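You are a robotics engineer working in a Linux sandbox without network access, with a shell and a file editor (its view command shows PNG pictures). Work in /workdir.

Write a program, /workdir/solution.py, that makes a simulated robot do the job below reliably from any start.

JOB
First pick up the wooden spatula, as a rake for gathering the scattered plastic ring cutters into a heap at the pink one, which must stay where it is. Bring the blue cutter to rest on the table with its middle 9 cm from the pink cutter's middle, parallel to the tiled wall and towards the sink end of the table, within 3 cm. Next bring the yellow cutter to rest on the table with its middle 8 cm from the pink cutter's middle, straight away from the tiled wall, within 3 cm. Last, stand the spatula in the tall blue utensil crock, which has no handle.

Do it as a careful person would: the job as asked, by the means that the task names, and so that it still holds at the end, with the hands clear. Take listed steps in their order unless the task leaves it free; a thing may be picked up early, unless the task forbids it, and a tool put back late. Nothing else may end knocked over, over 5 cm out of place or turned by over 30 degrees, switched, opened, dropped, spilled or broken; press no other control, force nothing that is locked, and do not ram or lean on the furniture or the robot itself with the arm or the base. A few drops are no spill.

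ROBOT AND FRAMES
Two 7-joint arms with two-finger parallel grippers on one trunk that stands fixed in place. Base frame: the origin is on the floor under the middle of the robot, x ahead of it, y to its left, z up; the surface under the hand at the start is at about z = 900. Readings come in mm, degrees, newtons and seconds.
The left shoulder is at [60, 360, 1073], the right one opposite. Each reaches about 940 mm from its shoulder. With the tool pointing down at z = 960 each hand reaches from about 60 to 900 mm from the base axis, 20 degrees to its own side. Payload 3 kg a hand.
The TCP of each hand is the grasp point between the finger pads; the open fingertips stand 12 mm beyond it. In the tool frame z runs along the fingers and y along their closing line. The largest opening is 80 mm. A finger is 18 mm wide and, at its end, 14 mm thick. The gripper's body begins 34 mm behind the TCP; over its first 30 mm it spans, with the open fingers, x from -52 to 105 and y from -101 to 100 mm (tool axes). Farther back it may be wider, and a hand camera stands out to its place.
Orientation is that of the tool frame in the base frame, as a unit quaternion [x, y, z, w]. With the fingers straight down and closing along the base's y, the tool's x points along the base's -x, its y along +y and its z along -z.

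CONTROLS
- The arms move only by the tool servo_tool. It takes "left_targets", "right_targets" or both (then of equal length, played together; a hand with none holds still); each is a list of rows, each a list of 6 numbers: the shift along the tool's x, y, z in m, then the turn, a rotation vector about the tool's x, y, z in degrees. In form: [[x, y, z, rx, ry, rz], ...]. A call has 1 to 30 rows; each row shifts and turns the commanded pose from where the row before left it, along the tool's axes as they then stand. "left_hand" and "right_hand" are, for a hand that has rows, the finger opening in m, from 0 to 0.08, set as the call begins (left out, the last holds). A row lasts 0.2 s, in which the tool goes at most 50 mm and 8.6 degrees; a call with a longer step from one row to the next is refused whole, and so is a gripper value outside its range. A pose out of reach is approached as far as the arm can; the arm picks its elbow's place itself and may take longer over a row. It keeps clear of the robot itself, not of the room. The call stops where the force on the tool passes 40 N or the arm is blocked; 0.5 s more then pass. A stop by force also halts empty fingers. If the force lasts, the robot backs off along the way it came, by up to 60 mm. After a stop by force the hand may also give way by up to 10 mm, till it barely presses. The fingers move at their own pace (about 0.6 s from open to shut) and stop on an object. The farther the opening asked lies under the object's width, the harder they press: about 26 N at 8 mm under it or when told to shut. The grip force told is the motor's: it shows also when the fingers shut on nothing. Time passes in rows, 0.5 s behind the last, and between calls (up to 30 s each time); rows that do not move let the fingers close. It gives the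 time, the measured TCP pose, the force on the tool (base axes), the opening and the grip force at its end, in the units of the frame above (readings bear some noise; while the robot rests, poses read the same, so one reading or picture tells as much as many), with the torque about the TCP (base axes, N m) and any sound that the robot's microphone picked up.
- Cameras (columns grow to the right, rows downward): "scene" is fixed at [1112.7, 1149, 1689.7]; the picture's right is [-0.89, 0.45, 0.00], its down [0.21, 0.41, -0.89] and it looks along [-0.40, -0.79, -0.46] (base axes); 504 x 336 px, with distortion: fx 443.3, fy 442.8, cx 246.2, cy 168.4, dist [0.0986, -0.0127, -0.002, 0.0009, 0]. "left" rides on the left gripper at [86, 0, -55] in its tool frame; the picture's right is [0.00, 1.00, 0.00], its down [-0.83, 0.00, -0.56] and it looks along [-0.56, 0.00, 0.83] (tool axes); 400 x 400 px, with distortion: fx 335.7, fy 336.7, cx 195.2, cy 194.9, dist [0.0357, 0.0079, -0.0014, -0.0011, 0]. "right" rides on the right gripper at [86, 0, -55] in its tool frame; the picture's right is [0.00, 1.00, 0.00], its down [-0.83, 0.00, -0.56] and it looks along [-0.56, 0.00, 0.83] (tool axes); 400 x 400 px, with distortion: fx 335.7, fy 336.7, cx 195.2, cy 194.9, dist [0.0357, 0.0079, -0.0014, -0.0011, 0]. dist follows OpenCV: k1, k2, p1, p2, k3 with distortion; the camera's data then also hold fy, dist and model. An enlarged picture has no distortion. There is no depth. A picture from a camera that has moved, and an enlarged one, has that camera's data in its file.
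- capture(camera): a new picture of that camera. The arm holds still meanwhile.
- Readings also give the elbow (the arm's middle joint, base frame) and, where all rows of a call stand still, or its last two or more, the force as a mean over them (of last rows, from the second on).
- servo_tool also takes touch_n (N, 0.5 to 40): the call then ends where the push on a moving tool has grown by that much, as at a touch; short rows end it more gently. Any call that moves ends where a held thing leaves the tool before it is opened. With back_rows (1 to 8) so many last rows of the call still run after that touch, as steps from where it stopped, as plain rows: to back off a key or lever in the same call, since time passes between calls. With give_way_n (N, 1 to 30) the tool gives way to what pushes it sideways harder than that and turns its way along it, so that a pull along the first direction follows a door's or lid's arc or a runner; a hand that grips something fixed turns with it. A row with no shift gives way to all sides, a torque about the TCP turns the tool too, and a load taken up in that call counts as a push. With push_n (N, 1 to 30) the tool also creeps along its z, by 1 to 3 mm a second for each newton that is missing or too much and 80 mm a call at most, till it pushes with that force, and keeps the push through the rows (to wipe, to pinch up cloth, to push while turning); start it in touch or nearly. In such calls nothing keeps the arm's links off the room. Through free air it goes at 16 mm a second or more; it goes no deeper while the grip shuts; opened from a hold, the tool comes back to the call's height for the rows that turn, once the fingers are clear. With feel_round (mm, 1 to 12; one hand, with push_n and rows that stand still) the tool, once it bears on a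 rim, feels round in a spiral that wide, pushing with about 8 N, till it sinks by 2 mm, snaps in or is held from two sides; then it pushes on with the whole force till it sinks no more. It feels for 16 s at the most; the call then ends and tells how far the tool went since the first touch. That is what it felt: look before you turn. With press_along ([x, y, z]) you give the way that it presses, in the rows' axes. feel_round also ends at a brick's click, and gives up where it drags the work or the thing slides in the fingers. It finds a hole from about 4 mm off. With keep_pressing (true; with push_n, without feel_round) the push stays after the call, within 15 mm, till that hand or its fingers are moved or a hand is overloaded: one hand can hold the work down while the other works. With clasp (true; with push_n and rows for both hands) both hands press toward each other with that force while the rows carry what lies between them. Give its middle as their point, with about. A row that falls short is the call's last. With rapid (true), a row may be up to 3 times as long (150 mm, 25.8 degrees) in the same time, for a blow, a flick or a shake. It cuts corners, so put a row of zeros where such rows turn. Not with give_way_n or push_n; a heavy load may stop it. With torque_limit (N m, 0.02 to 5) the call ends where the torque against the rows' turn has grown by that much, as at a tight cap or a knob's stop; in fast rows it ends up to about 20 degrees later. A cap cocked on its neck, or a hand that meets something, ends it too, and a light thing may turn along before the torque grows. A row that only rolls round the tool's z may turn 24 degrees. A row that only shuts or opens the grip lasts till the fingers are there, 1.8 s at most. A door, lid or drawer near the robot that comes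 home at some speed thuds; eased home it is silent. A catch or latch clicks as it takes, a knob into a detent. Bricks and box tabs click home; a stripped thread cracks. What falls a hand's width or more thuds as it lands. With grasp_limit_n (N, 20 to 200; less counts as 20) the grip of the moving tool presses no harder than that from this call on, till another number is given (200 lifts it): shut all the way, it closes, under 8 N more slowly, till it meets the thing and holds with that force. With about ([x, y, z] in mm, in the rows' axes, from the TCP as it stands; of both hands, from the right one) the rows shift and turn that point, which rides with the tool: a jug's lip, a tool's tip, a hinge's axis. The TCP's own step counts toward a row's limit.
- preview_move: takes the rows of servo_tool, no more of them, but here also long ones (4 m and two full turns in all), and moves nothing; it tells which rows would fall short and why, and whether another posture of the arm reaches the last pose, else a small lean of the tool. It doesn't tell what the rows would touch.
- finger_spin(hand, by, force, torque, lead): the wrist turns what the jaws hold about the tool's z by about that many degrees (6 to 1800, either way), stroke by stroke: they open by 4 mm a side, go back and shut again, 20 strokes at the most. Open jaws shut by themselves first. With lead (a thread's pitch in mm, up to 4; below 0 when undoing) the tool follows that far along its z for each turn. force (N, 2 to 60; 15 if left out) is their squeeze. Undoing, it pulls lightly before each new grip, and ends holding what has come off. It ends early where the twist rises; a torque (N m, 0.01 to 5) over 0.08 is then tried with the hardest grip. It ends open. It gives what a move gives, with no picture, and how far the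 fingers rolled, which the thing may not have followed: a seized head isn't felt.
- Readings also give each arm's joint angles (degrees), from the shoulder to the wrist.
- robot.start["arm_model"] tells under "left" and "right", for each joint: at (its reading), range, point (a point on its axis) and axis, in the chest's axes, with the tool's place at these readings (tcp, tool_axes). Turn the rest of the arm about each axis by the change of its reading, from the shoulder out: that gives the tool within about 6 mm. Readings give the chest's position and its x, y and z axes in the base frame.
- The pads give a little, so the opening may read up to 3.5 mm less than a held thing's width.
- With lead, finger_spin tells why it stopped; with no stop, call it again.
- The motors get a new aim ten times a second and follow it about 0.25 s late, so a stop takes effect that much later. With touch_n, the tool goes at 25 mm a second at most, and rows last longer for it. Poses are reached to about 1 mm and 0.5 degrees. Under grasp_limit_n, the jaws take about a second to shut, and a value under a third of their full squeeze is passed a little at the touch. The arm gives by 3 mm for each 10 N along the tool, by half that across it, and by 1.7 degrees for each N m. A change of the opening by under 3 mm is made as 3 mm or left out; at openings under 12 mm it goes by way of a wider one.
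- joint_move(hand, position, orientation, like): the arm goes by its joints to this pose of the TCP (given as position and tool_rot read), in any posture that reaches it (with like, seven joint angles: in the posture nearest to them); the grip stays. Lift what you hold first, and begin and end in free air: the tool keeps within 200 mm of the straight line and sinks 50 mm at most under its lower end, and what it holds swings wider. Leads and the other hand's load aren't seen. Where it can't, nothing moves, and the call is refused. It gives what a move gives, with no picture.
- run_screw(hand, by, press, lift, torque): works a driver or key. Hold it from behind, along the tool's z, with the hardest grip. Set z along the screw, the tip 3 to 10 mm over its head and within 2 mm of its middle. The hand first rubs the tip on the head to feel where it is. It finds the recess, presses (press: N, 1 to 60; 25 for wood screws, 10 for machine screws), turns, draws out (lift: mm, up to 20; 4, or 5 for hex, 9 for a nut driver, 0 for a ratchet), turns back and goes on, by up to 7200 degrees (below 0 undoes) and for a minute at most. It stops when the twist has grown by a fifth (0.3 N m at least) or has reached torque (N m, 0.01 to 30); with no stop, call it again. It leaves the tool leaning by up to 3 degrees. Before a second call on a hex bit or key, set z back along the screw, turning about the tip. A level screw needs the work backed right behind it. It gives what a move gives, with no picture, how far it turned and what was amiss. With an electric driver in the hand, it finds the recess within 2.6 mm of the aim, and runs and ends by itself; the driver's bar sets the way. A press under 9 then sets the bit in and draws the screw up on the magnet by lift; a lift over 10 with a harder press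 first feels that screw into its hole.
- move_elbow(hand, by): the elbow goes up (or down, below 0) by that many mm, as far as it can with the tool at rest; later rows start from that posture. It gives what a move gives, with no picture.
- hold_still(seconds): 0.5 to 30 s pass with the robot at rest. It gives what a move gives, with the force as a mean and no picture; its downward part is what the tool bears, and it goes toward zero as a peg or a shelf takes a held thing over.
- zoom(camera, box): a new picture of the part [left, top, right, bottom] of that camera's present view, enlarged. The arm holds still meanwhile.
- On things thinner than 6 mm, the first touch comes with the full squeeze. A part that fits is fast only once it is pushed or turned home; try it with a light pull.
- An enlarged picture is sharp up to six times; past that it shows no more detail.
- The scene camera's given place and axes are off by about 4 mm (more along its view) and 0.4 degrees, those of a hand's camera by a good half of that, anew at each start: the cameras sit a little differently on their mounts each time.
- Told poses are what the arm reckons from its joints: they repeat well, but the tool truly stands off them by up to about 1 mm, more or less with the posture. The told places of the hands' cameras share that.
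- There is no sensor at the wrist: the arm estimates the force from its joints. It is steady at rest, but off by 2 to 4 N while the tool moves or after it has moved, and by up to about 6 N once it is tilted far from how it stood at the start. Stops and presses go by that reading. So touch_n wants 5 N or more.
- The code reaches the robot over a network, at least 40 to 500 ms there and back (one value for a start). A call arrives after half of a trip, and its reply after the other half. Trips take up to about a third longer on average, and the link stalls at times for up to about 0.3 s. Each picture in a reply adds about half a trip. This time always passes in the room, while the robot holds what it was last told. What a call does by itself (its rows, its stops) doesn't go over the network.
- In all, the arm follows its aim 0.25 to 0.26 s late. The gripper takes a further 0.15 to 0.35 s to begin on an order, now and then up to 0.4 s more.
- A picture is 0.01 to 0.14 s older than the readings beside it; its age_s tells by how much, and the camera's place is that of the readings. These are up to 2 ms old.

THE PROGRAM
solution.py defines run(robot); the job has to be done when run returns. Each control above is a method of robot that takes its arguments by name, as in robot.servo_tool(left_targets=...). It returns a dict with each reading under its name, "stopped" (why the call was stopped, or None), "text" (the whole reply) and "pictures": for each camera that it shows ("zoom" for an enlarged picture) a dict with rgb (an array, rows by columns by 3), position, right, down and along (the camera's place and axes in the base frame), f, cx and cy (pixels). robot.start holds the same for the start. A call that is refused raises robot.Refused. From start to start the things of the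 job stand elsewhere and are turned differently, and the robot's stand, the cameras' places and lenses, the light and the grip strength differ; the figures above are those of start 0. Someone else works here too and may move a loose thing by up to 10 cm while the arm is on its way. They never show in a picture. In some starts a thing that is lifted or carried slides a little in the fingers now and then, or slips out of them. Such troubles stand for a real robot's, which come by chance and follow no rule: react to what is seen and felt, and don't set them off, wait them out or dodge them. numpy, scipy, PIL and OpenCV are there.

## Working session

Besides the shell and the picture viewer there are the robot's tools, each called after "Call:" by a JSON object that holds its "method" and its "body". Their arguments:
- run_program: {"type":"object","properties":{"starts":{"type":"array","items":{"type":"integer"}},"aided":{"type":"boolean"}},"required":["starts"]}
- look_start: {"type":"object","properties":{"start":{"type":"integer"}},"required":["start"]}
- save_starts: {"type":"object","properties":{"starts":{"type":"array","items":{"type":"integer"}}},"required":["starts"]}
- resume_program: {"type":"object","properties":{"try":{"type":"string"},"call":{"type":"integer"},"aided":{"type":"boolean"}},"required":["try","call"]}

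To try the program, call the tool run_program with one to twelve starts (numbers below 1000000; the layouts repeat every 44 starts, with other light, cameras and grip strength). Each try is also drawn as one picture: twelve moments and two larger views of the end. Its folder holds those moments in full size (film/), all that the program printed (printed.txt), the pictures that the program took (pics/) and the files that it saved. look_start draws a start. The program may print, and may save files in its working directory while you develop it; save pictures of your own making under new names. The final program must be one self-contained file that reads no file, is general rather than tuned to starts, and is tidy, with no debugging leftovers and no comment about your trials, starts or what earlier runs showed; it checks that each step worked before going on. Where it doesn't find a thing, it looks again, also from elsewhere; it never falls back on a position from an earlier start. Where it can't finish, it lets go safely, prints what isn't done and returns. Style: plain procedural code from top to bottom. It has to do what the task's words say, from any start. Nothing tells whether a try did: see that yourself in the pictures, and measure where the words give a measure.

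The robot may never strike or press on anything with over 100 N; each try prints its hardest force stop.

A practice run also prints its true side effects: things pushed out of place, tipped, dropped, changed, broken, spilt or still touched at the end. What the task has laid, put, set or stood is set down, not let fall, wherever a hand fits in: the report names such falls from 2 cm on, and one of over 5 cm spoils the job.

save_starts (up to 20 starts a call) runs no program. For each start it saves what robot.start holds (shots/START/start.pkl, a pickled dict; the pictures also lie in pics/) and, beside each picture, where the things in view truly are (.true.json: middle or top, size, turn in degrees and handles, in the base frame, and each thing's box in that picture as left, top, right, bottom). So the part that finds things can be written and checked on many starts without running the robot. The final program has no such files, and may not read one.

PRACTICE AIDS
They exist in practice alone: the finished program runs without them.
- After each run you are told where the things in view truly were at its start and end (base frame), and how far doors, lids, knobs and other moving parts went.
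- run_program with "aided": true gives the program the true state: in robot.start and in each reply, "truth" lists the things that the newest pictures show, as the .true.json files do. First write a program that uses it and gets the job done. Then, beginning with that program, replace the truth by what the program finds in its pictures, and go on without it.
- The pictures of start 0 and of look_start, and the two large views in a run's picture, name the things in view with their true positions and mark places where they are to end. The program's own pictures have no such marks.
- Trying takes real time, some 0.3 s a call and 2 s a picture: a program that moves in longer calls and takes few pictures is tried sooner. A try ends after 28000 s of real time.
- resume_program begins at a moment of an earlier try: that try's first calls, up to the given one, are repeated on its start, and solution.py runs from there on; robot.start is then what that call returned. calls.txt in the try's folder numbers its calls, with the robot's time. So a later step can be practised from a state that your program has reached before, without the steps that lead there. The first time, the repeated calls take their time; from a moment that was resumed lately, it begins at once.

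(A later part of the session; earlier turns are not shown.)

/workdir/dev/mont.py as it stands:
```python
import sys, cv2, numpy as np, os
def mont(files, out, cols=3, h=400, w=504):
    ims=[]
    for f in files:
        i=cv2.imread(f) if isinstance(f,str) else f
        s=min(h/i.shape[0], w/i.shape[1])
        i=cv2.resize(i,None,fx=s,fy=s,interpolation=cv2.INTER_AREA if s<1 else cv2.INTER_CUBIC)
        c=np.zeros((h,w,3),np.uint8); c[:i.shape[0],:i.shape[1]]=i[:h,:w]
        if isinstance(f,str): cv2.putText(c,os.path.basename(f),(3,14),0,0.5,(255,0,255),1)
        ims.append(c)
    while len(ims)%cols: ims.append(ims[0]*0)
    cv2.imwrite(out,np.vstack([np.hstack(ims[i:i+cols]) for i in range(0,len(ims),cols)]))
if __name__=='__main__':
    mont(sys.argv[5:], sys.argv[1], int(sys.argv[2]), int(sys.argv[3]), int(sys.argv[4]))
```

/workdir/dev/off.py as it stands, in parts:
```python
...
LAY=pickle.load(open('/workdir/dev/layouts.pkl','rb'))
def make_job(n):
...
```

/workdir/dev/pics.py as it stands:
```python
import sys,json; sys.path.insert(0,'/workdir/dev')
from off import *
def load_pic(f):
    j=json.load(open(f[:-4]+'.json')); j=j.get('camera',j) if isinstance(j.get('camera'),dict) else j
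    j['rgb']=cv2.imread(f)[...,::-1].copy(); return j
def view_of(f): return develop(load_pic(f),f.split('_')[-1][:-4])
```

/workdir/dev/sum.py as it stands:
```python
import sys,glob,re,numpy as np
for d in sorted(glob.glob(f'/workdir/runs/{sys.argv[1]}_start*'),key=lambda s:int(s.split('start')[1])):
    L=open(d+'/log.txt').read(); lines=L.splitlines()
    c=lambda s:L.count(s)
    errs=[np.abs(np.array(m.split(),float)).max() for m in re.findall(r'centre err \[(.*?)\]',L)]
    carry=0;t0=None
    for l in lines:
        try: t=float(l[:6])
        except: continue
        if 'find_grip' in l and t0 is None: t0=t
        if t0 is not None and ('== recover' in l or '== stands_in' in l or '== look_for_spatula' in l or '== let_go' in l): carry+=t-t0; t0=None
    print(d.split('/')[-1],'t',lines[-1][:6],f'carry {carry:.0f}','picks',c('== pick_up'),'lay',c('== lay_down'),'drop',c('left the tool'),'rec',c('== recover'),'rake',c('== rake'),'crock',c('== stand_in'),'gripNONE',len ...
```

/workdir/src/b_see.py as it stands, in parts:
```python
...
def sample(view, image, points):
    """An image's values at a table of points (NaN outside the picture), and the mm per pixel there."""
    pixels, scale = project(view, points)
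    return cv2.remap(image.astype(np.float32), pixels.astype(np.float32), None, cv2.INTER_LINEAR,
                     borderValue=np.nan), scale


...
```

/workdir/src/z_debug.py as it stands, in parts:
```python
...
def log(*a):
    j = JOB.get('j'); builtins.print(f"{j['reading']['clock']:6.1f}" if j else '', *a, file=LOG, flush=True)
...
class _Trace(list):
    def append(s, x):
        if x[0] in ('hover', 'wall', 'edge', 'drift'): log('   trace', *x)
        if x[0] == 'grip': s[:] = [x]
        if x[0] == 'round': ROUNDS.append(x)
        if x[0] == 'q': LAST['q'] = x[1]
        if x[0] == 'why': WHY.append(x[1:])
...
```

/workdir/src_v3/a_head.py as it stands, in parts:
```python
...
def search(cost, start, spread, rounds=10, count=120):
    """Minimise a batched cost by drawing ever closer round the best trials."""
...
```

Call:
{"method": "run_program", "body": {"starts": [100,177,195,101,151,53,139,136,52,107,140,137], "aided": true}}

```text
start 100: the program ran to its end; ended at 258 s after 130 calls; force stops 0; side effects: none; picture: runs/024_start100/film.png
truly, at the start (base frame, mm): wooden spatula middle [636.0, 107.0, 906.0], turned 61.0 degrees; round dough cutter middle [378.0, -5.0, 917.0], turned 43.0 degrees; table right end top [834.0, -283.0, 900.0], turned -135.0 degrees; small dough cutter middle [504.0, -278.0, 917.0], turned 56.0 degrees; table front strip top [986.0, 499.0, 900.0], turned -135.0 degrees; utensil crock middle [854.0, 325.0, 980.0], turned 68.0 degrees; mug middle [796.0, -350.0, 947.0], turned 165.0 degrees; sponge middle [704.0, -449.0, 916.0]
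truly, at the end (base frame, mm): wooden spatula middle [835.0, 294.0, 1039.0], turned 60.0 degrees; round dough cutter middle [670.0, -77.0, 917.0], turned 55.0 degrees; table right end top [834.0, -283.0, 900.0], turned -135.0 degrees; small dough cutter middle [675.0, 41.0, 917.0], turned 58.0 degrees; utensil crock middle [854.0, 325.0, 980.0], turned 68.0 degrees
truly, parts that move: kettle switch turns from 0 (shut) to 14 (open) degrees: 0 at the start, 0 to 0 on the way, 0 at the end; pan cupboard door turns from 0 (shut) to 108 (open) degrees: 0 at the start, 0 to 0 on the way, 0 at the end; kettle lid turns from 0 (shut) to 82 (open) degrees: -0 at the start, -0 to -0 on the way, -0 at the end
Done: the pink cutter is 1 mm from its place.
Done: the blue cutter is 2 mm from its place.
Done: the yellow cutter is 4 mm from its place.
Done: the spatula stands in the crock.
clock 258.4

start 177: the program ran to its end; ended at 240 s after 139 calls; force stops 0; side effects: none; picture: runs/024_start177/film.png
truly, at the start (base frame, mm): wooden spatula middle [621.0, 214.0, 906.0], turned 49.0 degrees; round dough cutter middle [404.0, -101.0, 917.0], turned -126.0 degrees; table right end top [834.0, -354.0, 900.0], turned -135.0 degrees; small dough cutter middle [492.0, -283.0, 917.0], turned -159.0 degrees; table front strip top [986.0, 428.0, 900.0], turned -135.0 degrees; utensil crock middle [910.0, 262.0, 980.0], turned 170.0 degrees
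truly, at the end (base frame, mm): wooden spatula middle [881.0, 247.0, 1036.0], turned 31.0 degrees; round dough cutter middle [608.0, -163.0, 917.0], turned -116.0 degrees; table right end top [834.0, -354.0, 900.0], turned -135.0 degrees; small dough cutter middle [613.0, -43.0, 917.0], turned -156.0 degrees; table front strip top [986.0, 428.0, 900.0], turned -135.0 degrees; utensil crock middle [910.0, 262.0, 980.0], turned 170.0 degrees
truly, parts that move: kettle switch turns from 0 (shut) to 14 (open) degrees: 0 at the start, 0 to 0 on the way, 0 at the end; kettle lid turns from 0 (shut) to 82 (open) degrees: -0 at the start, -0 to -0 on the way, -0 at the end; pan cupboard door turns from 0 (shut) to 108 (open) degrees: 0 at the start, 0 to 0 on the way, 0 at the end
Done: the pink cutter is 3 mm from its place.
Done: the blue cutter is 4 mm from its place.
Done: the yellow cutter is 2 mm from its place.
Done: the spatula stands in the crock.
clock 240.4

start 195: the program ran to its end; ended at 201 s after 110 calls; force stops 0; side effects: none; picture: runs/024_start195/film.png
truly, at the start (base frame, mm): wooden spatula middle [747.0, 206.0, 906.0], turned 23.0 degrees; round dough cutter middle [585.0, 16.0, 917.0], turned 145.0 degrees; table right end top [834.0, -283.0, 900.0], turned -135.0 degrees; small dough cutter middle [599.0, -244.0, 917.0], turned -155.0 degrees; table front strip top [986.0, 499.0, 900.0], turned -135.0 degrees; utensil crock middle [951.0, 398.0, 980.0], turned 18.0 degrees
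truly, at the end (base frame, mm): wooden spatula middle [924.0, 371.0, 1040.0], turned 45.0 degrees; round dough cutter middle [651.0, -97.0, 917.0], turned 140.0 degrees; table right end top [834.0, -283.0, 900.0], turned -135.0 degrees; small dough cutter middle [661.0, 22.0, 917.0], turned -137.0 degrees; table front strip top [986.0, 499.0, 900.0], turned -135.0 degrees; utensil crock middle [951.0, 398.0, 980.0], turned 18.0 degrees; large dough cutter middle [720.0, -38.0, 917.0], turned -135.0 degrees; mug middle [795.0, -350.0, 947.0], turned 165.0 degrees; measuring jug middle [1008.0, -322.0, 972.0], turned -165.0 degrees; sponge middle [704.0, -449.0, 916.0]
truly, parts that move: kettle lid turns from 0 (shut) to 82 (open) degrees: -0 at the start, -0 to -0 on the way, -0 at the end
Done: the pink cutter is 2 mm from its place.
Done: the blue cutter is 10 mm from its place.
Done: the yellow cutter is 5 mm from its place.
Done: the spatula stands in the crock.
clock 201.3

start 101: the program ran to its end; ended at 258 s after 149 calls; force stops 0; side effects: none; picture: runs/024_start101/film.png
truly, at the start (base frame, mm): wooden spatula middle [579.0, 36.0, 906.0], turned -133.0 degrees; round dough cutter middle [382.0, -99.0, 917.0], turned 111.0 degrees; table right end top [834.0, -283.0, 900.0], turned -135.0 degrees; small dough cutter middle [537.0, -346.0, 917.0], turned 113.0 degrees; utensil crock middle [803.0, 290.0, 980.0], turned -118.0 degrees
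truly, at the end (base frame, mm): wooden spatula middle [783.0, 251.0, 1046.0], turned 59.0 degrees; round dough cutter middle [501.0, -221.0, 917.0], turned 110.0 degrees; table right end top [834.0, -283.0, 900.0], turned -135.0 degrees; small dough cutter middle [507.0, -96.0, 917.0], turned 123.0 degrees; utensil crock middle [803.0, 290.0, 980.0], turned -118.0 degrees
truly, parts that move: kettle switch turns from 0 (shut) to 14 (open) degrees: 0 at the start, 0 to 0 on the way, 0 at the end; kettle lid turns from 0 (shut) to 82 (open) degrees: -0 at the start, -0 to -0 on the way, -0 at the end
Done: the pink cutter is 2 mm from its place.
Done: the blue cutter is 5 mm from its place.
Done: the yellow cutter is 8 mm from its place.
Done: the spatula stands in the crock.
clock 258.4

start 151: the program ran to its end; ended at 234 s after 133 calls; force stops 0; side effects: none; picture: runs/024_start151/film.png
truly, at the start (base frame, mm): wooden spatula middle [747.0, 206.0, 906.0], turned 23.0 degrees; round dough cutter middle [585.0, 16.0, 917.0], turned 145.0 degrees; table right end top [834.0, -283.0, 900.0], turned -135.0 degrees; small dough cutter middle [599.0, -244.0, 917.0], turned -155.0 degrees; table front strip top [986.0, 499.0, 900.0], turned -135.0 degrees; utensil crock middle [951.0, 398.0, 980.0], turned 18.0 degrees
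truly, at the end (base frame, mm): wooden spatula middle [923.0, 367.0, 1044.0], turned 44.0 degrees; round dough cutter middle [650.0, -102.0, 917.0], turned 143.0 degrees; table right end top [834.0, -283.0, 900.0], turned -135.0 degrees; small dough cutter middle [658.0, 18.0, 917.0], turned -143.0 degrees; table front strip top [986.0, 499.0, 900.0], turned -135.0 degrees; utensil crock middle [951.0, 398.0, 980.0], turned 18.0 degrees
truly, parts that move: kettle switch turns from 0 (shut) to 14 (open) degrees: 0 at the start, 0 to 0 on the way, 0 at the end; kettle lid turns from 0 (shut) to 82 (open) degrees: -0 at the start, -0 to -0 on the way, -0 at the end
Done: the pink cutter is 6 mm from its place.
Done: the blue cutter is 7 mm from its place.
Done: the yellow cutter is 6 mm from its place.
Done: the spatula stands in the crock.
clock 233.5

start 53: the program ran to its end; ended at 206 s after 112 calls; force stops 0; side effects: none; picture: runs/024_start53/film.png
truly, at the start (base frame, mm): wooden spatula middle [686.0, 207.0, 906.0], turned 25.0 degrees; round dough cutter middle [465.0, -38.0, 917.0], turned -25.0 degrees; table right end top [905.0, -283.0, 900.0], turned -135.0 degrees; small dough cutter middle [589.0, -213.0, 917.0], turned 61.0 degrees; table front strip top [1057.0, 499.0, 900.0], turned -135.0 degrees; utensil crock middle [956.0, 365.0, 980.0], turned 126.0 degrees; sponge middle [774.0, -449.0, 916.0]; mug middle [866.0, -350.0, 947.0], turned 165.0 degrees
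truly, at the end (base frame, mm): wooden spatula middle [929.0, 337.0, 1041.0], turned 45.0 degrees; round dough cutter middle [687.0, -73.0, 917.0], turned -16.0 degrees; table right end top [905.0, -283.0, 900.0], turned -135.0 degrees; small dough cutter middle [709.0, 52.0, 917.0], turned 64.0 degrees; table front strip top [1057.0, 499.0, 900.0], turned -135.0 degrees; utensil crock middle [956.0, 365.0, 980.0], turned 126.0 degrees
truly, parts that move: pan cupboard door turns from 0 (shut) to 108 (open) degrees: 0 at the start, 0 to 0 on the way, 0 at the end
Done: the pink cutter is 1 mm from its place.
Done: the blue cutter is 9 mm from its place.
Done: the yellow cutter is 12 mm from its place.
Done: the spatula stands in the crock.
clock 205.6

start 139: the program ran to its end; ended at 43 s after 29 calls; force stops 0; side effects: none; picture: runs/024_start139/film.png
truly, at the start (base frame, mm): wooden spatula middle [423.0, -17.0, 906.0], turned 79.0 degrees; round dough cutter middle [395.0, -241.0, 917.0], turned 158.0 degrees; table right end top [790.0, -310.0, 900.0], turned -90.0 degrees; small dough cutter middle [522.0, -392.0, 917.0], turned -112.0 degrees; table front strip top [345.0, 350.0, 900.0], turned -90.0 degrees; utensil crock middle [292.0, 399.0, 980.0], turned 49.0 degrees; large dough cutter middle [531.0, -190.0, 917.0], turned -90.0 degrees; dough round middle [584.0, 236.0, 905.0]; dough scrap middle [552.0, 255.0, 904.0]
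truly, at the end (base frame, mm): wooden spatula middle [423.0, -17.0, 906.0], turned 79.0 degrees; round dough cutter middle [395.0, -241.0, 917.0], turned 158.0 degrees; table right end top [790.0, -310.0, 900.0], turned -90.0 degrees; small dough cutter middle [522.0, -392.0, 917.0], turned -112.0 degrees; table front strip top [345.0, 350.0, 900.0], turned -90.0 degrees; utensil crock middle [292.0, 399.0, 980.0], turned 49.0 degrees
Stopped: the crock is not to be seen.
Not done: the cutters are not gathered.
Not done: the spatula does not stand in the crock.
clock 42.5

start 136: the program ran to its end; ended at 306 s after 168 calls; force stops 0; side effects: none; picture: runs/024_start136/film.png
truly, at the start (base frame, mm): wooden spatula middle [746.0, 105.0, 906.0], turned -24.0 degrees; round dough cutter middle [542.0, -6.0, 917.0], turned -160.0 degrees; table right end top [834.0, -283.0, 900.0], turned -135.0 degrees; small dough cutter middle [566.0, -305.0, 917.0], turned -114.0 degrees; table front strip top [986.0, 499.0, 900.0], turned -135.0 degrees; utensil crock middle [969.0, 391.0, 980.0], turned 38.0 degrees; wall cupboard light button middle [695.0, -624.0, 1436.0], slid to -0.0 (shut 0.0, open 2.0); mug middle [795.0, -350.0, 947.0], turned 165.0 degrees; sponge middle [704.0, -449.0, 916.0]
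truly, at the end (base frame, mm): wooden spatula middle [931.0, 371.0, 1046.0], turned 30.0 degrees; round dough cutter middle [597.0, -84.0, 917.0], turned -167.0 degrees; table right end top [834.0, -283.0, 900.0], turned -135.0 degrees; small dough cutter middle [608.0, 37.0, 917.0], turned -111.0 degrees; utensil crock middle [969.0, 391.0, 980.0], turned 38.0 degrees; wall cupboard light button middle [695.0, -624.0, 1436.0], slid to -0.0 (shut 0.0, open 2.0)
truly, parts that move: wall cupboard light button slides from 0 (shut) to 2 (open) mm: -0 at the start, -0 to -0 on the way, -0 at the end; kettle switch turns from 0 (shut) to 14 (open) degrees: 0 at the start, 0 to 0 on the way, 0 at the end; kettle lid turns from 0 (shut) to 82 (open) degrees: -0 at the start, -0 to -0 on the way, -0 at the end
Done: the pink cutter is 1 mm from its place.
Done: the blue cutter is 10 mm from its place.
Done: the yellow cutter is 6 mm from its place.
Done: the spatula stands in the crock.
clock 306.2

start 52: the program ran to its end; ended at 238 s after 123 calls; force stops 0; side effects: none; picture: runs/024_start52/film.png
truly, at the start (base frame, mm): wooden spatula middle [712.0, 159.0, 906.0], turned -50.0 degrees; round dough cutter middle [488.0, -4.0, 917.0], turned 27.0 degrees; table right end top [834.0, -283.0, 900.0], turned -135.0 degrees; small dough cutter middle [670.0, -290.0, 917.0], turned 132.0 degrees; table front strip top [986.0, 499.0, 900.0], turned -135.0 degrees; utensil crock middle [833.0, 294.0, 980.0], turned 22.0 degrees; large dough cutter middle [612.0, -61.0, 917.0], turned -135.0 degrees
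truly, at the end (base frame, mm): wooden spatula middle [810.0, 269.0, 1036.0], turned 46.0 degrees; round dough cutter middle [547.0, -124.0, 917.0], turned 34.0 degrees; table right end top [834.0, -283.0, 900.0], turned -135.0 degrees; small dough cutter middle [555.0, -5.0, 917.0], turned 122.0 degrees; table front strip top [986.0, 499.0, 900.0], turned -135.0 degrees; utensil crock middle [833.0, 294.0, 980.0], turned 22.0 degrees
truly, parts that move: kettle lid turns from 0 (shut) to 82 (open) degrees: -0 at the start, -0 to -0 on the way, -0 at the end; kettle switch turns from 0 (shut) to 14 (open) degrees: 0 at the start, 0 to 0 on the way, 0 at the end
Done: the pink cutter is 1 mm from its place.
Done: the blue cutter is 1 mm from its place.
Done: the yellow cutter is 2 mm from its place.
Done: the spatula stands in the crock.
clock 237.4

start 107: the program ran to its end; ended at 298 s after 172 calls; force stops 0; side effects: none; picture: runs/024_start107/film.png
truly, at the start (base frame, mm): wooden spatula middle [747.0, 206.0, 906.0], turned 23.0 degrees; round dough cutter middle [585.0, 16.0, 917.0], turned 145.0 degrees; table right end top [834.0, -283.0, 900.0], turned -135.0 degrees; small dough cutter middle [599.0, -244.0, 917.0], turned -155.0 degrees; table front strip top [986.0, 499.0, 900.0], turned -135.0 degrees; utensil crock middle [951.0, 398.0, 980.0], turned 18.0 degrees
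truly, at the end (base frame, mm): wooden spatula middle [910.0, 408.0, 1046.0], turned -17.0 degrees; round dough cutter middle [653.0, -101.0, 917.0], turned 140.0 degrees; table right end top [834.0, -283.0, 900.0], turned -135.0 degrees; small dough cutter middle [658.0, 17.0, 917.0], turned -159.0 degrees; utensil crock middle [951.0, 398.0, 980.0], turned 18.0 degrees
truly, parts that move: kettle switch turns from 0 (shut) to 14 (open) degrees: 0 at the start, 0 to 0 on the way, 0 at the end; kettle lid turns from 0 (shut) to 82 (open) degrees: -0 at the start, -0 to -0 on the way, -0 at the end
Done: the pink cutter is 2 mm from its place.
Done: the blue cutter is 5 mm from its place.
Done: the yellow cutter is 7 mm from its place.
Done: the spatula stands in the crock.
clock 297.9

start 140: the program ran to its end; ended at 316 s after 154 calls; force stops 0; side effects: none; picture: runs/024_start140/film.png
truly, at the start (base frame, mm): wooden spatula middle [712.0, 159.0, 906.0], turned -50.0 degrees; round dough cutter middle [488.0, -4.0, 917.0], turned 27.0 degrees; table right end top [834.0, -283.0, 900.0], turned -135.0 degrees; small dough cutter middle [670.0, -290.0, 917.0], turned 132.0 degrees; utensil crock middle [833.0, 294.0, 980.0], turned 22.0 degrees; large dough cutter middle [612.0, -61.0, 917.0], turned -135.0 degrees
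truly, at the end (base frame, mm): wooden spatula middle [803.0, 263.0, 1045.0], turned 46.0 degrees; round dough cutter middle [543.0, -121.0, 917.0], turned 35.0 degrees; table right end top [834.0, -283.0, 900.0], turned -135.0 degrees; small dough cutter middle [553.0, -2.0, 917.0], turned 133.0 degrees; table front strip top [986.0, 499.0, 900.0], turned -135.0 degrees; utensil crock middle [833.0, 294.0, 980.0], turned 22.0 degrees
truly, parts that move: kettle lid turns from 0 (shut) to 82 (open) degrees: -0 at the start, -0 to -0 on the way, -0 at the end; kettle switch turns from 0 (shut) to 14 (open) degrees: 0 at the start, 0 to 0 on the way, 0 at the end
Done: the pink cutter is 1 mm from its place.
Done: the blue cutter is 6 mm from its place.
Done: the yellow cutter is 2 mm from its place.
Done: the spatula stands in the crock.
clock 315.5

start 137: the program ran to its end; ended at 202 s after 112 calls; force stops 0; side effects: none; picture: runs/024_start137/film.png
truly, at the start (base frame, mm): wooden spatula middle [391.0, 54.0, 906.0], turned 11.0 degrees; round dough cutter middle [386.0, -291.0, 917.0], turned -71.0 degrees; table right end top [840.0, -260.0, 900.0], turned -90.0 degrees; small dough cutter middle [614.0, -317.0, 917.0], turned -78.0 degrees; table front strip top [395.0, 400.0, 900.0], turned -90.0 degrees; utensil crock middle [353.0, 498.0, 980.0], turned 113.0 degrees; dough round middle [634.0, 286.0, 905.0]; dough scrap middle [603.0, 305.0, 904.0]
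truly, at the end (base frame, mm): wooden spatula middle [369.0, 468.0, 1036.0], turned 119.0 degrees; round dough cutter middle [549.0, -172.0, 917.0], turned -75.0 degrees; table right end top [840.0, -260.0, 900.0], turned -90.0 degrees; small dough cutter middle [466.0, -54.0, 917.0], turned -72.0 degrees; table front strip top [395.0, 400.0, 900.0], turned -90.0 degrees; utensil crock middle [353.0, 498.0, 980.0], turned 113.0 degrees
truly, parts that move: kettle switch turns from 0 (shut) to 14 (open) degrees: 0 at the start, 0 to 0 on the way, 0 at the end; kettle lid turns from 0 (shut) to 82 (open) degrees: -0 at the start, -0 to -0 on the way, -0 at the end; right table cupboard door turns from 0 (shut) to 108 (open) degrees: 0 at the start, 0 to 0 on the way, 0 at the end
Done: the pink cutter is 1 mm from its place.
Done: the blue cutter is 8 mm from its place.
Done: the yellow cutter is 21 mm from its place.
Done: the spatula stands in the crock.
clock 202.1
```

```bash
cd /workdir && python3 dev/sum.py 024; cut -c1-210 runs/024_start139/log.txt | grep -v "trace drift" | head -70; grep -n "note_things\|== rake" runs/024_start137/log.txt | tail -22 | cut -c1-200; P=runs/024_start139/pics; ls $P/*.png | wc -l; python3 dev/mont.py dev/m.png 5 300 300 $P/*.png
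```

```text
024_start52 t  237.4 carry 129 picks 2 lay 0 drop 1 rec 0 rake 14 crock 2 gripNONE 0 planNONE 2 FAIL 0 err [2. 5.] 
024_start53 t  205.6 carry 127 picks 1 lay 0 drop 0 rec 0 rake 12 crock 2 gripNONE 0 planNONE 0 FAIL 0 err [2. 3.] 
024_start100 t  258.4 carry 172 picks 1 lay 0 drop 0 rec 0 rake 15 crock 2 gripNONE 0 planNONE 0 FAIL 0 err [2. 8.] 
024_start101 t  258.4 carry 154 picks 2 lay 1 drop 0 rec 0 rake 16 crock 2 gripNONE 0 planNONE 1 FAIL 1 err [2. 7.] 
024_start107 t  297.9 carry 150 picks 4 lay 1 drop 2 rec 1 rake 12 crock 4 gripNONE 0 planNONE 1 FAIL 0 err [3. 5.] 
024_start136 t  306.2 carry 164 picks 3 lay 1 drop 1 rec 1 rake 13 crock 3 gripNONE 1 planNONE 1 FAIL 0 err [2. 4.] 
024_start137 t  202.1 carry 113 picks 1 lay 0 drop 0 rec 0 rake 13 crock 2 gripNONE 0 planNONE 0 FAIL 0 err [2. 5.] 
024_start139 t   42.5 carry 0 picks 0 lay 0 drop 0 rec 0 rake 0 crock 0 gripNONE 0 planNONE 0 FAIL 0 err  
024_start140 t  315.5 carry 224 picks 1 lay 0 drop 0 rec 0 rake 20 crock 2 gripNONE 0 planNONE 1 FAIL 0 err [2. 9.] 
024_start151 t  233.5 carry 144 picks 2 lay 0 drop 0 rec 0 rake 11 crock 2 gripNONE 1 planNONE 0 FAIL 0 err [2. 8.] 
024_start177 t  240.4 carry 172 picks 1 lay 0 drop 0 rec 0 rake 15 crock 2 gripNONE 1 planNONE 0 FAIL 2 err [ 5. 12.] 
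024_start195 t  201.3 carry 125 picks 1 lay 0 drop 0 rec 0 rake 13 crock 2 gripNONE 0 planNONE 1 FAIL 0 err [3. 9.] 
   0.0 == survey 
   2.2    follow 0.01s left ok to [ 400.  280. 1400.   20.   30.] at [ 400.  280. 1400.   20.   30.] q [ 22. -44.   1. 117. -19.  84.  41.] F [ 1.  0. -1.] w 80.0   
   2.2    capture left call 2
   4.2    follow 0.00s right ok to [ 400. -280. 1400.  -20.   30.] at [ 400. -280. 1400.  -20.   30.] q [ -1. -46.  13. 118.  -6.  81.  30.] F [-2.  1. -1.] w 80.0   
   4.2    capture right call 4
   7.0    follow 0.01s left ok to [ 350.  260. 1400.    0.  -20.] at [ 349.  260. 1400.    0.  -20.] q [ 28. -21.  -9.  87.   4. 132.  23.] F [1. 1. 1.] w 80.0   
   7.0    capture left call 6
   9.8    follow 0.00s right ok to [ 350. -260. 1400.    0.  -20.] at [ 350. -260. 1401.    0.  -20.] q [  6. -20.   6.  87.   8. 133.  15.] F [ 1.  1. -1.] w 80.0   
   9.8    capture right call 8
   9.8    trace wall 89.5 [ 1. 18.  2.  0.]
   9.8    trace edge 0.3486799273574562
   9.8    find_counter 0.01s None
  12.8    follow 0.00s left ok to [ 330.  300. 1400.  -40.   -5.] at [ 331.  300. 1400.  -40.   -5.] q [ 39. -36. -12. 100. -10. 120. -15.] F [ 1.  1. -0.] w 80.0   
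  12.8    capture left call 10
  15.2    follow 0.00s right ok to [ 330. -300. 1400.   40.   -5.] at [ 330. -300. 1400.   40.   -5.] q [ 16. -35.  -1. 100.  -3. 119. -26.] F [-1.  0. -2.] w 80.0   
  15.2    capture right call 12
  15.2    trace wall 89.5 [ 1. 18.  2.  0.]
  15.2    trace edge 0.3742787625125903
  15.2    trace edge 0.9898734714673914
  15.2    find_counter 0.04s away 179.5 end 408.0 front 320.0 origin [ 533. -194.  900.]
  15.2    note_things 0.58s pink[ 533. -194.]~7 blue[ 397. -242.]~7e2 yellow[ 523. -393.]~6e2
  15.2 == look_for crock
  15.2    capture scene call 13
  15.2    plan 0.13s left n=260 #153 cost 5.3 swing lvl 1209 end [ 269.  395. 1209.   20.  -12.] q 8.892703988581417 why [[50, 49, 40, 48]]
  21.4    swing 0.01s left ok to [ 270.  395. 1209.   20.  -11.] at [ 270.  395. 1209.   20.  -11.] q [  7. -56. -10. 141.  -5. 106.  21.] F [-0.  0. -0.] w 80.0    dq [ 18.  -1. -10.  -0.  -7.   0.  12.]
  21.4    capture left call 16
  21.4    note_things 0.02s blue?[ 397. -242.]~7e2 yellow?[ 523. -393.]~6e2
  21.4    plan 0.14s right n=281 #205 cost 4.5 swing lvl 1122 end [ 463. -480. 1122.   -7.   -2.] q -9.475434465631658 why [[50, 50, 49, 50]]
  24.4    swing 0.01s right ok to [ 463. -480. 1122.   -7.   -3.] at [ 463. -480. 1122.   -7.   -3.] q [ -1. -23. -14. 134.  -6.  71.  -5.] F [-1. -1. -0.] w 80.0    dq [ 15.  -1. -14.  -0.  -5.   1.   5.]
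  24.4    capture right call 18
  24.4    note_things 0.08s pink?[ 533. -194.]~7e5 blue?[ 397. -242.]~7e2 yellow[ 523. -393.]~4e2
  24.4    plan 0.14s right n=281 #121 cost 4.7 swing lvl 1126 end [ 457. -210. 1126.  -28.    1.] q 48.87931062350319 why [[50, 46, 50, 43]]
  27.3    swing 0.01s right ok to [ 457. -210. 1125.  -28.    1.] at [ 457. -210. 1125.  -28.    1.] q [  8. -25.  12. 136.   4.  68.  44.] F [-1. -1. -2.] w 80.0    dq [-13.  -1.  12.   0.   5.   0.  -4.]
  27.3    capture right call 20
  27.3    note_things 0.10s pink[ 530. -192.]~4e2 blue[ 395. -239.]~8e2 yellow[ 520. -391.]~6e2
  27.3    plan 0.12s left n=281 #121 cost 4.9 swing lvl 1143 end [ 438.   94. 1143.  -53.   12.] q -20.73276670947589 why [[50, 50, 49, 50]]
  30.8    swing 0.01s left ok to [ 439.   94. 1144.  -53.   12.] at [ 439.   94. 1144.  -53.   12.] q [ 37. -24.  -3. 135.   2.  57. -19.] F [-2.  1.  0.] w 80.0    dq [ 3.  0. -3. -0. -2. -0.  1.]
  30.8    capture left call 22
  30.8    note_things 0.07s pink[ 529. -190.]~9e2 blue?[ 395. -239.]~8e2 yellow[ 520. -391.]~6e2
  30.8    plan 0.11s left n=281 #181 cost 4.4 swing lvl 1113 end [ 483.  294. 1113.  -80.   -8.] q -65.13142939157169 why [[50, 50, 48, 50]]
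  33.1    swing 0.01s left ok to [ 483.  294. 1113.  -80.   -8.] at [ 483.  294. 1113.  -80.   -8.] q [ 32. -22. -18. 134. -14.  72. -60.] F [ 0.  0. -0.] w 80.0    dq [ 20.  -1. -18.  -0.  -6.   1.   5.]
  33.1    capture left call 24
  33.1    note_things 0.04s pink?[ 529. -190.]~9e2 blue?[ 395. -239.]~8e2 yellow?[ 520. -391.]~6e2
  33.1    plan 0.13s left n=281 #261 cost 5.5 swing lvl 1140 end [ 444.  602. 1140.  -47.    9.] q -86.00526394784016 why [[50, 50, 49, 50]]
  37.7    swing 0.01s left ok to [ 444.  601. 1140.  -47.   10.] at [ 444.  601. 1140.  -47.   10.] q [-10. -22. -23. 130.   1.  68. -78.] F [0. 1. 0.] w 80.0    dq [ 26.  -2. -23.   1.  -9.  -1.   8.]
  37.7    capture left call 27
  37.7    note_things 0.03s pink?[ 529. -190.]~9e2 blue?[ 395. -239.]~8e2 yellow?[ 520. -391.]~6e2
  37.7 == let_go 
  37.7 == park left
  37.7    plan 0.05s left n=4 #1 cost 2.9 swing lvl 1350 end [ 380.  480. 1350.    0.    0.] q -20.56114398695137 why [[8, 8, 8, 8]]
  40.3    swing 0.01s left ok to [ 381.  480. 1350.    0.   -0.] at [ 381.  480. 1350.    0.   -0.] q [-16. -32.  -2. 108.  -2. 104. -19.] F [ 0.  1. -0.] w 80.0    dq [ 4.  0. -2. -0. -2.  0.  2.]
  40.3 == park right
  40.3    plan 0.04s right n=4 #2 cost 2.6 swing lvl 1350 end [ 480. -380. 1350.   -0.    0.] q -2.7708153661211847 why [[8, 8, 8, 8]]
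  42.5    swing 0.01s right ok to [ 479. -381. 1349.    0.    0.] at [ 479. -381. 1349.    0.    0.] q [  4. -20.  -6.  98.  -2. 101.  -1.] F [-0. -0. -1.] w 80.0    dq [ 7. -0. -6.  1. -2. -0.  1.]
135: 111.4    note_things 0.07s pink?[554. -78.]~13e3 blue[ 550. -174.]~8e2 yellow[ 615. -314.]~7e3 crock?[352. 494.]~4e4
137: 111.4 == rake yellow at [ 615. -314.] off 277 pink [554. -78.]
143: 118.3    note_things 0.09s pink?[554. -78.]~13e3 blue[ 550. -174.]~8e2 yellow[ 525. -275.]~8e1 crock?[352. 494.]~4e4
145: 118.3 == rake yellow at [ 525. -275.] off 205 pink [554. -78.]
155: 127.0    note_things 0.10s pink?[554. -78.]~13e3 blue[ 550. -174.]~7e2 yellow[ 526. -276.]~8e3 crock?[352. 494.]~4e4
157: 127.0 == rake yellow at [ 526. -276.] off 206 pink [554. -78.]
163: 134.2    note_things 0.09s pink?[554. -78.]~13e3 blue[ 550. -174.]~7e3 yellow[ 456. -215.]~7e3 crock?[352. 494.]~4e4
165: 134.2 == rake yellow at [ 456. -215.] off 139 pink [554. -78.]
175: 141.1    note_things 0.09s pink[554. -78.]~7e3 blue[ 550. -174.]~8e2 yellow[ 455. -215.]~7e2 crock?[352. 494.]~4e4
177: 141.1 == rake yellow at [ 455. -215.] off 138 pink [554. -78.]
183: 147.5    note_things 0.06s pink[554. -78.]~7e3 blue[ 550. -174.]~8e2 yellow[ 458. -169.]~7e1 crock?[352. 494.]~4e4
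185: 147.5 == rake yellow at [ 458. -169.] off 93 pink [554. -78.]
189: 151.6    note_things 0.08s pink[554. -78.]~7e3 blue[ 550. -174.]~8e2 yellow[ 467. -106.]~6e3 crock?[352. 494.]~4e4
191: 151.6 == rake yellow at [ 467. -106.] off 29 pink [554. -78.]
195: 154.1    note_things 0.09s pink[554. -78.]~7e3 blue[ 550. -174.]~8e2 yellow[470. -84.]~6e3 crock?[352. 494.]~4e4
198: 154.1    note_things 0.06s pink[555. -78.]~7e4 blue[ 550. -174.]~8e2 yellow[470. -84.]~6e3 crock?[352. 494.]~4e4
209: 169.4    note_things 0.09s pink[555. -78.]~7 blue[ 550. -174.]~8e2 yellow[470. -84.]~6e30 crock[353. 494.]~6e4
216: 179.6    note_things 0.03s blue?[ 550. -174.]~8e2 yellow?[470. -84.]~6e30 crock[353. 494.]~6e4
223: 188.3    note_things 0.10s pink[555. -78.]~7 blue[ 550. -174.]~8e2 yellow[470. -84.]~6e30 crock[353. 494.]~6e4
230: 192.9    note_things 0.08s pink[555. -75.]~3e1 blue[ 550. -169.]~3e3 yellow[467. -53.]~4e1 crock?[353. 494.]~6e4
236: 195.1    note_things 0.08s pink[555. -75.]~5e1 blue[ 550. -172.]~4e1 yellow[468. -54.]~5e2 crock?[353. 494.]~6e4
240: 195.1    note_things 0.07s pink[555. -74.]~5e1 blue[ 550. -172.]~4e1 yellow[468. -54.]~5e2 crock?[353. 494.]~6e4
16
```

View /workdir/dev/m.png

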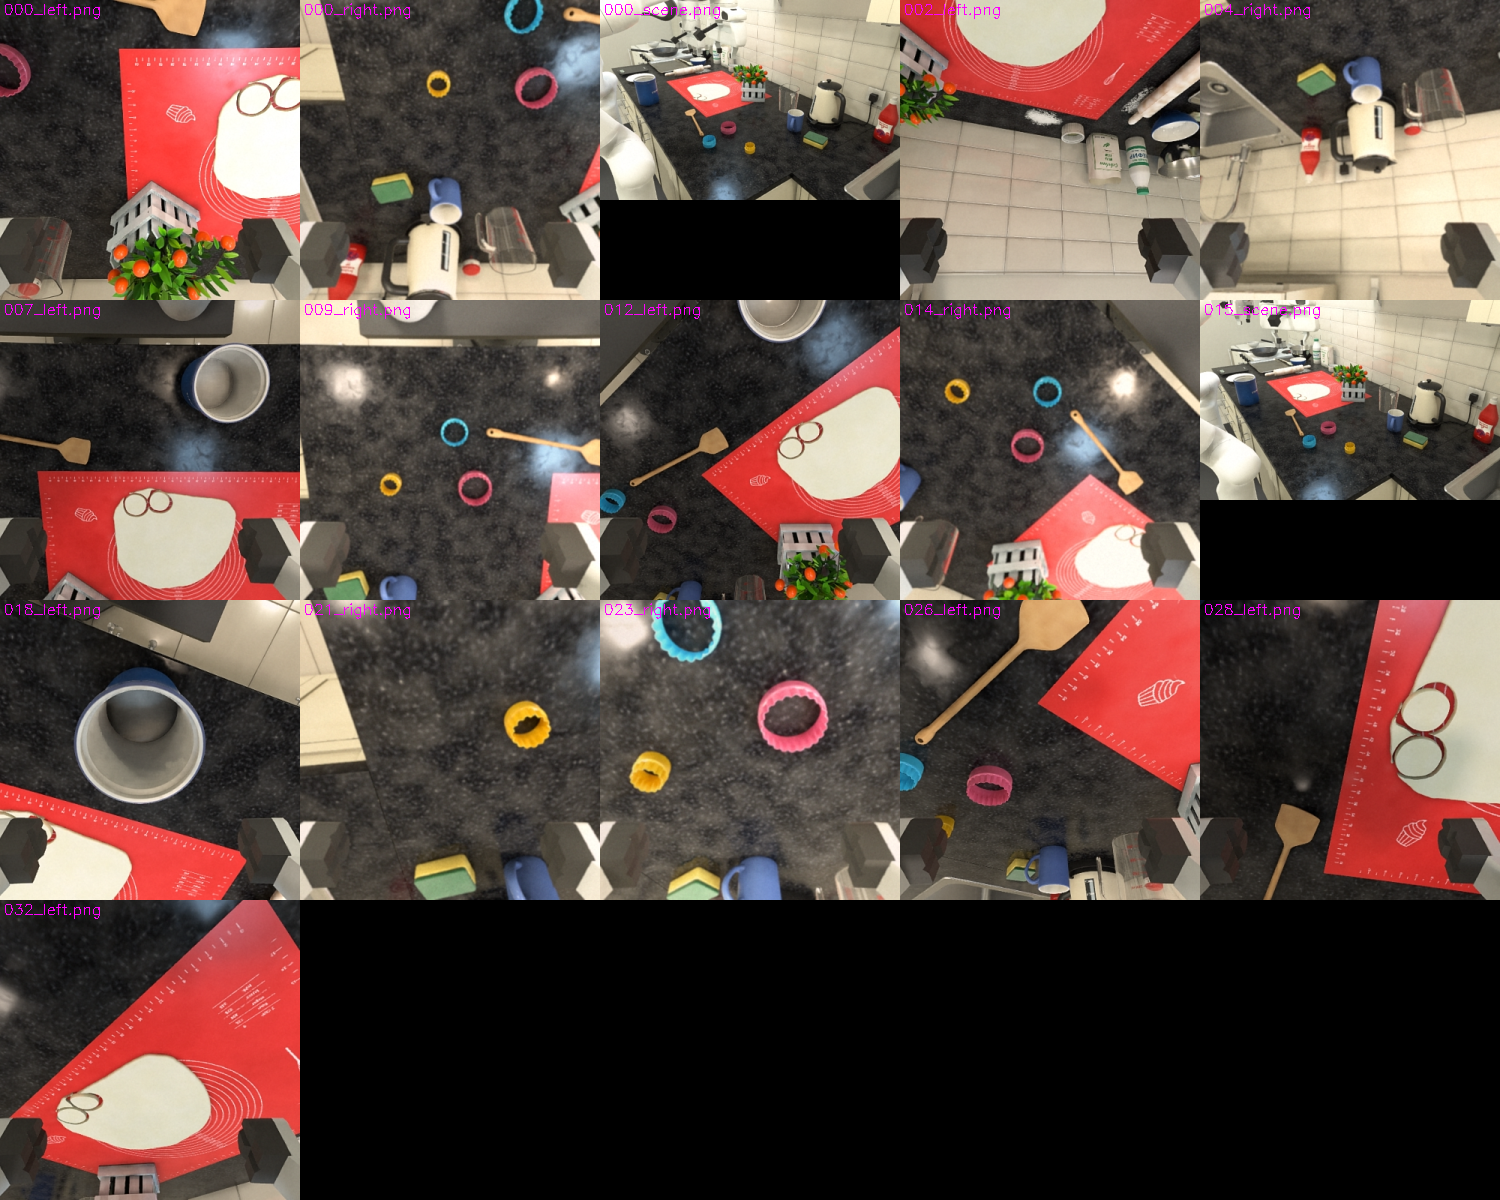

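```bash
cd /workdir && sed -n 191,210p runs/024_start137/log.txt | cut -c1-250; python3 - <<'E'
import sys,re; sys.path.insert(0,'/workdir/dev')
from off import *
for d in sorted(glob.glob('/workdir/runs/0[12]*_start*')):
    try: L=open(d+'/log.txt').read()
    except: continue
    n=int(d.split('start')[1])%44
    m=re.search(r'== pick_up \[(.*?)\]',L)
    if not m: continue
    p=np.array(m[1].split(),float); e=np.linalg.norm(p[:2]-LAY[n]['spat'][:2])
    h=re.search(r'trace hover \[(.*?)\] (\S+)',L)
    if e>12 or (h and (float(h[2])<.45 or np.abs(np.array(h[1].split(),float)).max()>8)): print(d[14:],round(e),h and h[0])
E
```

```text
 151.6 == rake yellow at [ 467. -106.] off 29 pink [554. -78.]
 151.6    plan 0.18s right n=14 #11 cost 2.5 near lvl 975 end [ 468. -103.  907. -100.  -15.] q 90.46763893204822 why [[48, 33, 33, 33]]
 154.1    follow 0.01s right ok to [ 466. -117.  907. -100.  -15.] at [ 430. -328. 1029. -100.  -15.] q [  1. -30.  -2. 156.  17.  53.  89.] F [ 0.  0. -0.] w 11.3   
 154.1    capture left call 89
 154.1    note_things 0.09s pink[554. -78.]~7e3 blue[ 550. -174.]~8e2 yellow[470. -84.]~6e3 crock?[352. 494.]~4e4
 154.1    find_grip 0.04s ok [240.  47. -13.] blade 0.96 all 0.85 centre err [ 1. -1.  2.]
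 154.1    capture left call 90
 154.1    note_things 0.06s pink[555. -78.]~7e4 blue[ 550. -174.]~8e2 yellow[470. -84.]~6e3 crock?[352. 494.]~4e4
 154.1    find_grip 0.02s ok [240.  47. -14.] blade 0.95 all 0.85 centre err [ 1. -1.  2.]
 154.1 == stand_in_crock 
 154.1    plan 0.14s right n=288 #254 cost 13.7 swing lvl 1090 end [ 345.  522.  902. -255.   67.] q -91.59105417054943 why [[50, 46, 42, 33]]
 154.1    plan 0.61s left n=272 #254 cost 15.2 swing lvl 1334 end [ 370.  579. 1334.  -96.    6.] q -132.89764460514 why [[50, 46, 41, 44]]
 159.5    trace drift [ 64. -13. -39.  -1. -22.   4.  25.]
 161.0    swing 0.01s left ok to [ 370.  579. 1334.  -96.    6.] at [ 370.  579. 1334.  -96.    6.] q [  -4.  -28.  -23.  104.   -6.  105. -121.] F [ 1. -2.  0.] w 79.9    dq [ 34.  -3. -23.   0. -10.  -0.  11.]
 167.2    trace drift [-10.   0.  12.   0.  -3.  -2.   1.]
 167.2    swing 0.01s right ok to [ 397.  292. 1321. -255.   66.] at [ 397.  292. 1321. -255.   66.] q [ 45.  12.  12.  88.  64.  48. -80.] F [-1. -0.  0.] w 11.3    dq [-10.   0.  12.   0.  -3.  -2.   1.]
 169.4    follow 0.01s right ok to [ 352.  494. 1090. -255.   67.] at [ 376.  405. 1320. -255.   67.] q [ 57.  31.   8.  61.  54.  45. -68.] F [-1. -0.  1.] w 11.3   
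 169.4    capture left call 95
 169.4    note_things 0.09s pink[555. -78.]~7 blue[ 550. -174.]~8e2 yellow[470. -84.]~6e30 crock[353. 494.]~6e4
 169.4    find_grip 0.03s ok [239.  46.  -4.] blade 0.97 all 0.72 centre err [-0. -2.  2.]
017_start7 5 trace hover [ 0.  9. -0. -0.] 0.6158345468476324
024_start151 5 trace hover [10.  7. -0. -0.] 0.6588440439088474
```

```bash
cd /workdir && python3 - <<'E'
import sys,re; sys.path.insert(0,'/workdir/dev')
from off import *
n=0
for d in sorted(glob.glob('/workdir/runs/0[12]*_start*')):
    try: L=open(d+'/log.txt').read()
    except: continue
    k=int(d.split('start')[1])%44; n+=1; out=''
    for ring in ('blue','yellow'):
        m=re.search(r'== rake '+ring+r' at \[(.*?)\]',L)
        if m:
            e=np.linalg.norm(np.array(m[1].split(),float)-LAY[k][ring][:2])
            if e>15: out+=f' {ring} {e:.0f} drops before {L[:m.start()].count("left the tool")}'
    for name in ('pink','crock'):
        P=np.array([x.split() for x in re.findall(name+r'\[(.*?)\]~',L)],float)
        if len(P) and np.ptp(P,axis=0).max()>20: out+=f' {name} range {np.ptp(P,axis=0)}'
    if out: print(d[14:],out)
print(n)
E
```

```text
018_start13  pink range [ 24. 189.]
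71
```

```bash
cd /workdir && cat > dev/t_edge.py <<'E'
import sys,re; sys.path.insert(0,'/workdir/dev')
from pics import *
np.set_printoptions(precision=0)
out=[]
for d in sorted(glob.glob('/workdir/runs/01[5-9]_start*')+glob.glob('/workdir/runs/02*_start*')):
    k=int(d.split('start')[1])%44; job=make_job(k); C=job['counter']
    fs=[f for f in sorted(glob.glob(d+'/pics/*.png')) if 'scene' not in f][:6]; views=[view_of(f) for f in fs]
    origin=job['things']['pink']; away=C['away']; sink=C['sinkward']; steps=np.arange(0,900,4.)
    front=585-(origin-C['origin'])@away
    pts=origin+steps[:,None,None]*away+np.arange(-300,160,10.)[:,None]*sink
    pale=np.array([sample(v,(v['hsv'][...,2]>.42)&(v['hsv'][...,1]<.3),pts)[0] for v in views])
    share=np.nansum(pale,(0,2))/np.maximum(np.isfinite(pale).sum((0,2)),1); row=[]
    for n in (8,5,3):
        rise=np.convolve(share,np.r_[np.zeros(8-n),np.ones(n)/n,-np.ones(8)/8],'same'); rise[:10]=0
        near=np.abs(steps-front)<40
        row+=[100*rise[near].max(),steps[near][rise[near].argmax()]-front,100*rise[steps<front-40].max(),100*rise[steps>front+40].max()]
    out.append(row)
    if row[0]<60 or row[3]>row[0]-15: print(d[14:],np.array(row))
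print(np.percentile(out,[0,50,100],axis=0))
E
python3 dev/t_edge.py
```

```text
015_start5 [47. -3.  3.  0. 48.  1.  3.  0. 50.  1.  3.  0.]
015_start7 [37. -2.  9. 29. 41. -2.  9. 28. 57.  2.  8. 27.]
017_start5 [47. -7.  4.  0. 47.  1.  3.  0. 48.  1.  3.  0.]
017_start7 [38. -2.  9. 27. 40. -6.  9. 26. 55.  2.  8. 25.]
018_start7 [37. -2.  9. 27. 40. -2.  8. 25. 54.  2.  8. 24.]
019_start7 [35. -2.  8. 32. 40. -6.  8. 31. 56.  2.  8. 29.]
020_start49 [54.  1.  4.  0. 57.  1.  4.  0. 59.  1.  4.  0.]
024_start137 [49. -7.  5.  0. 48.  1.  5.  0. 47.  1.  5.  0.]
024_start139 [ 35.  -6.   9.  18.  47. -10.   8.  17.  54.  -2.   8.  17.]
[[ 35.  -7.   0.   0.  40. -10.   0.   0.  47.  -4.   0.   0.]
 [ 85.   3.   7.  17.  84.   3.   7.  16.  82.   3.   7.  15.]
 [100.  11.  15.  32. 100.  11.  14.  31. 100.  11.  12.  29.]]
```

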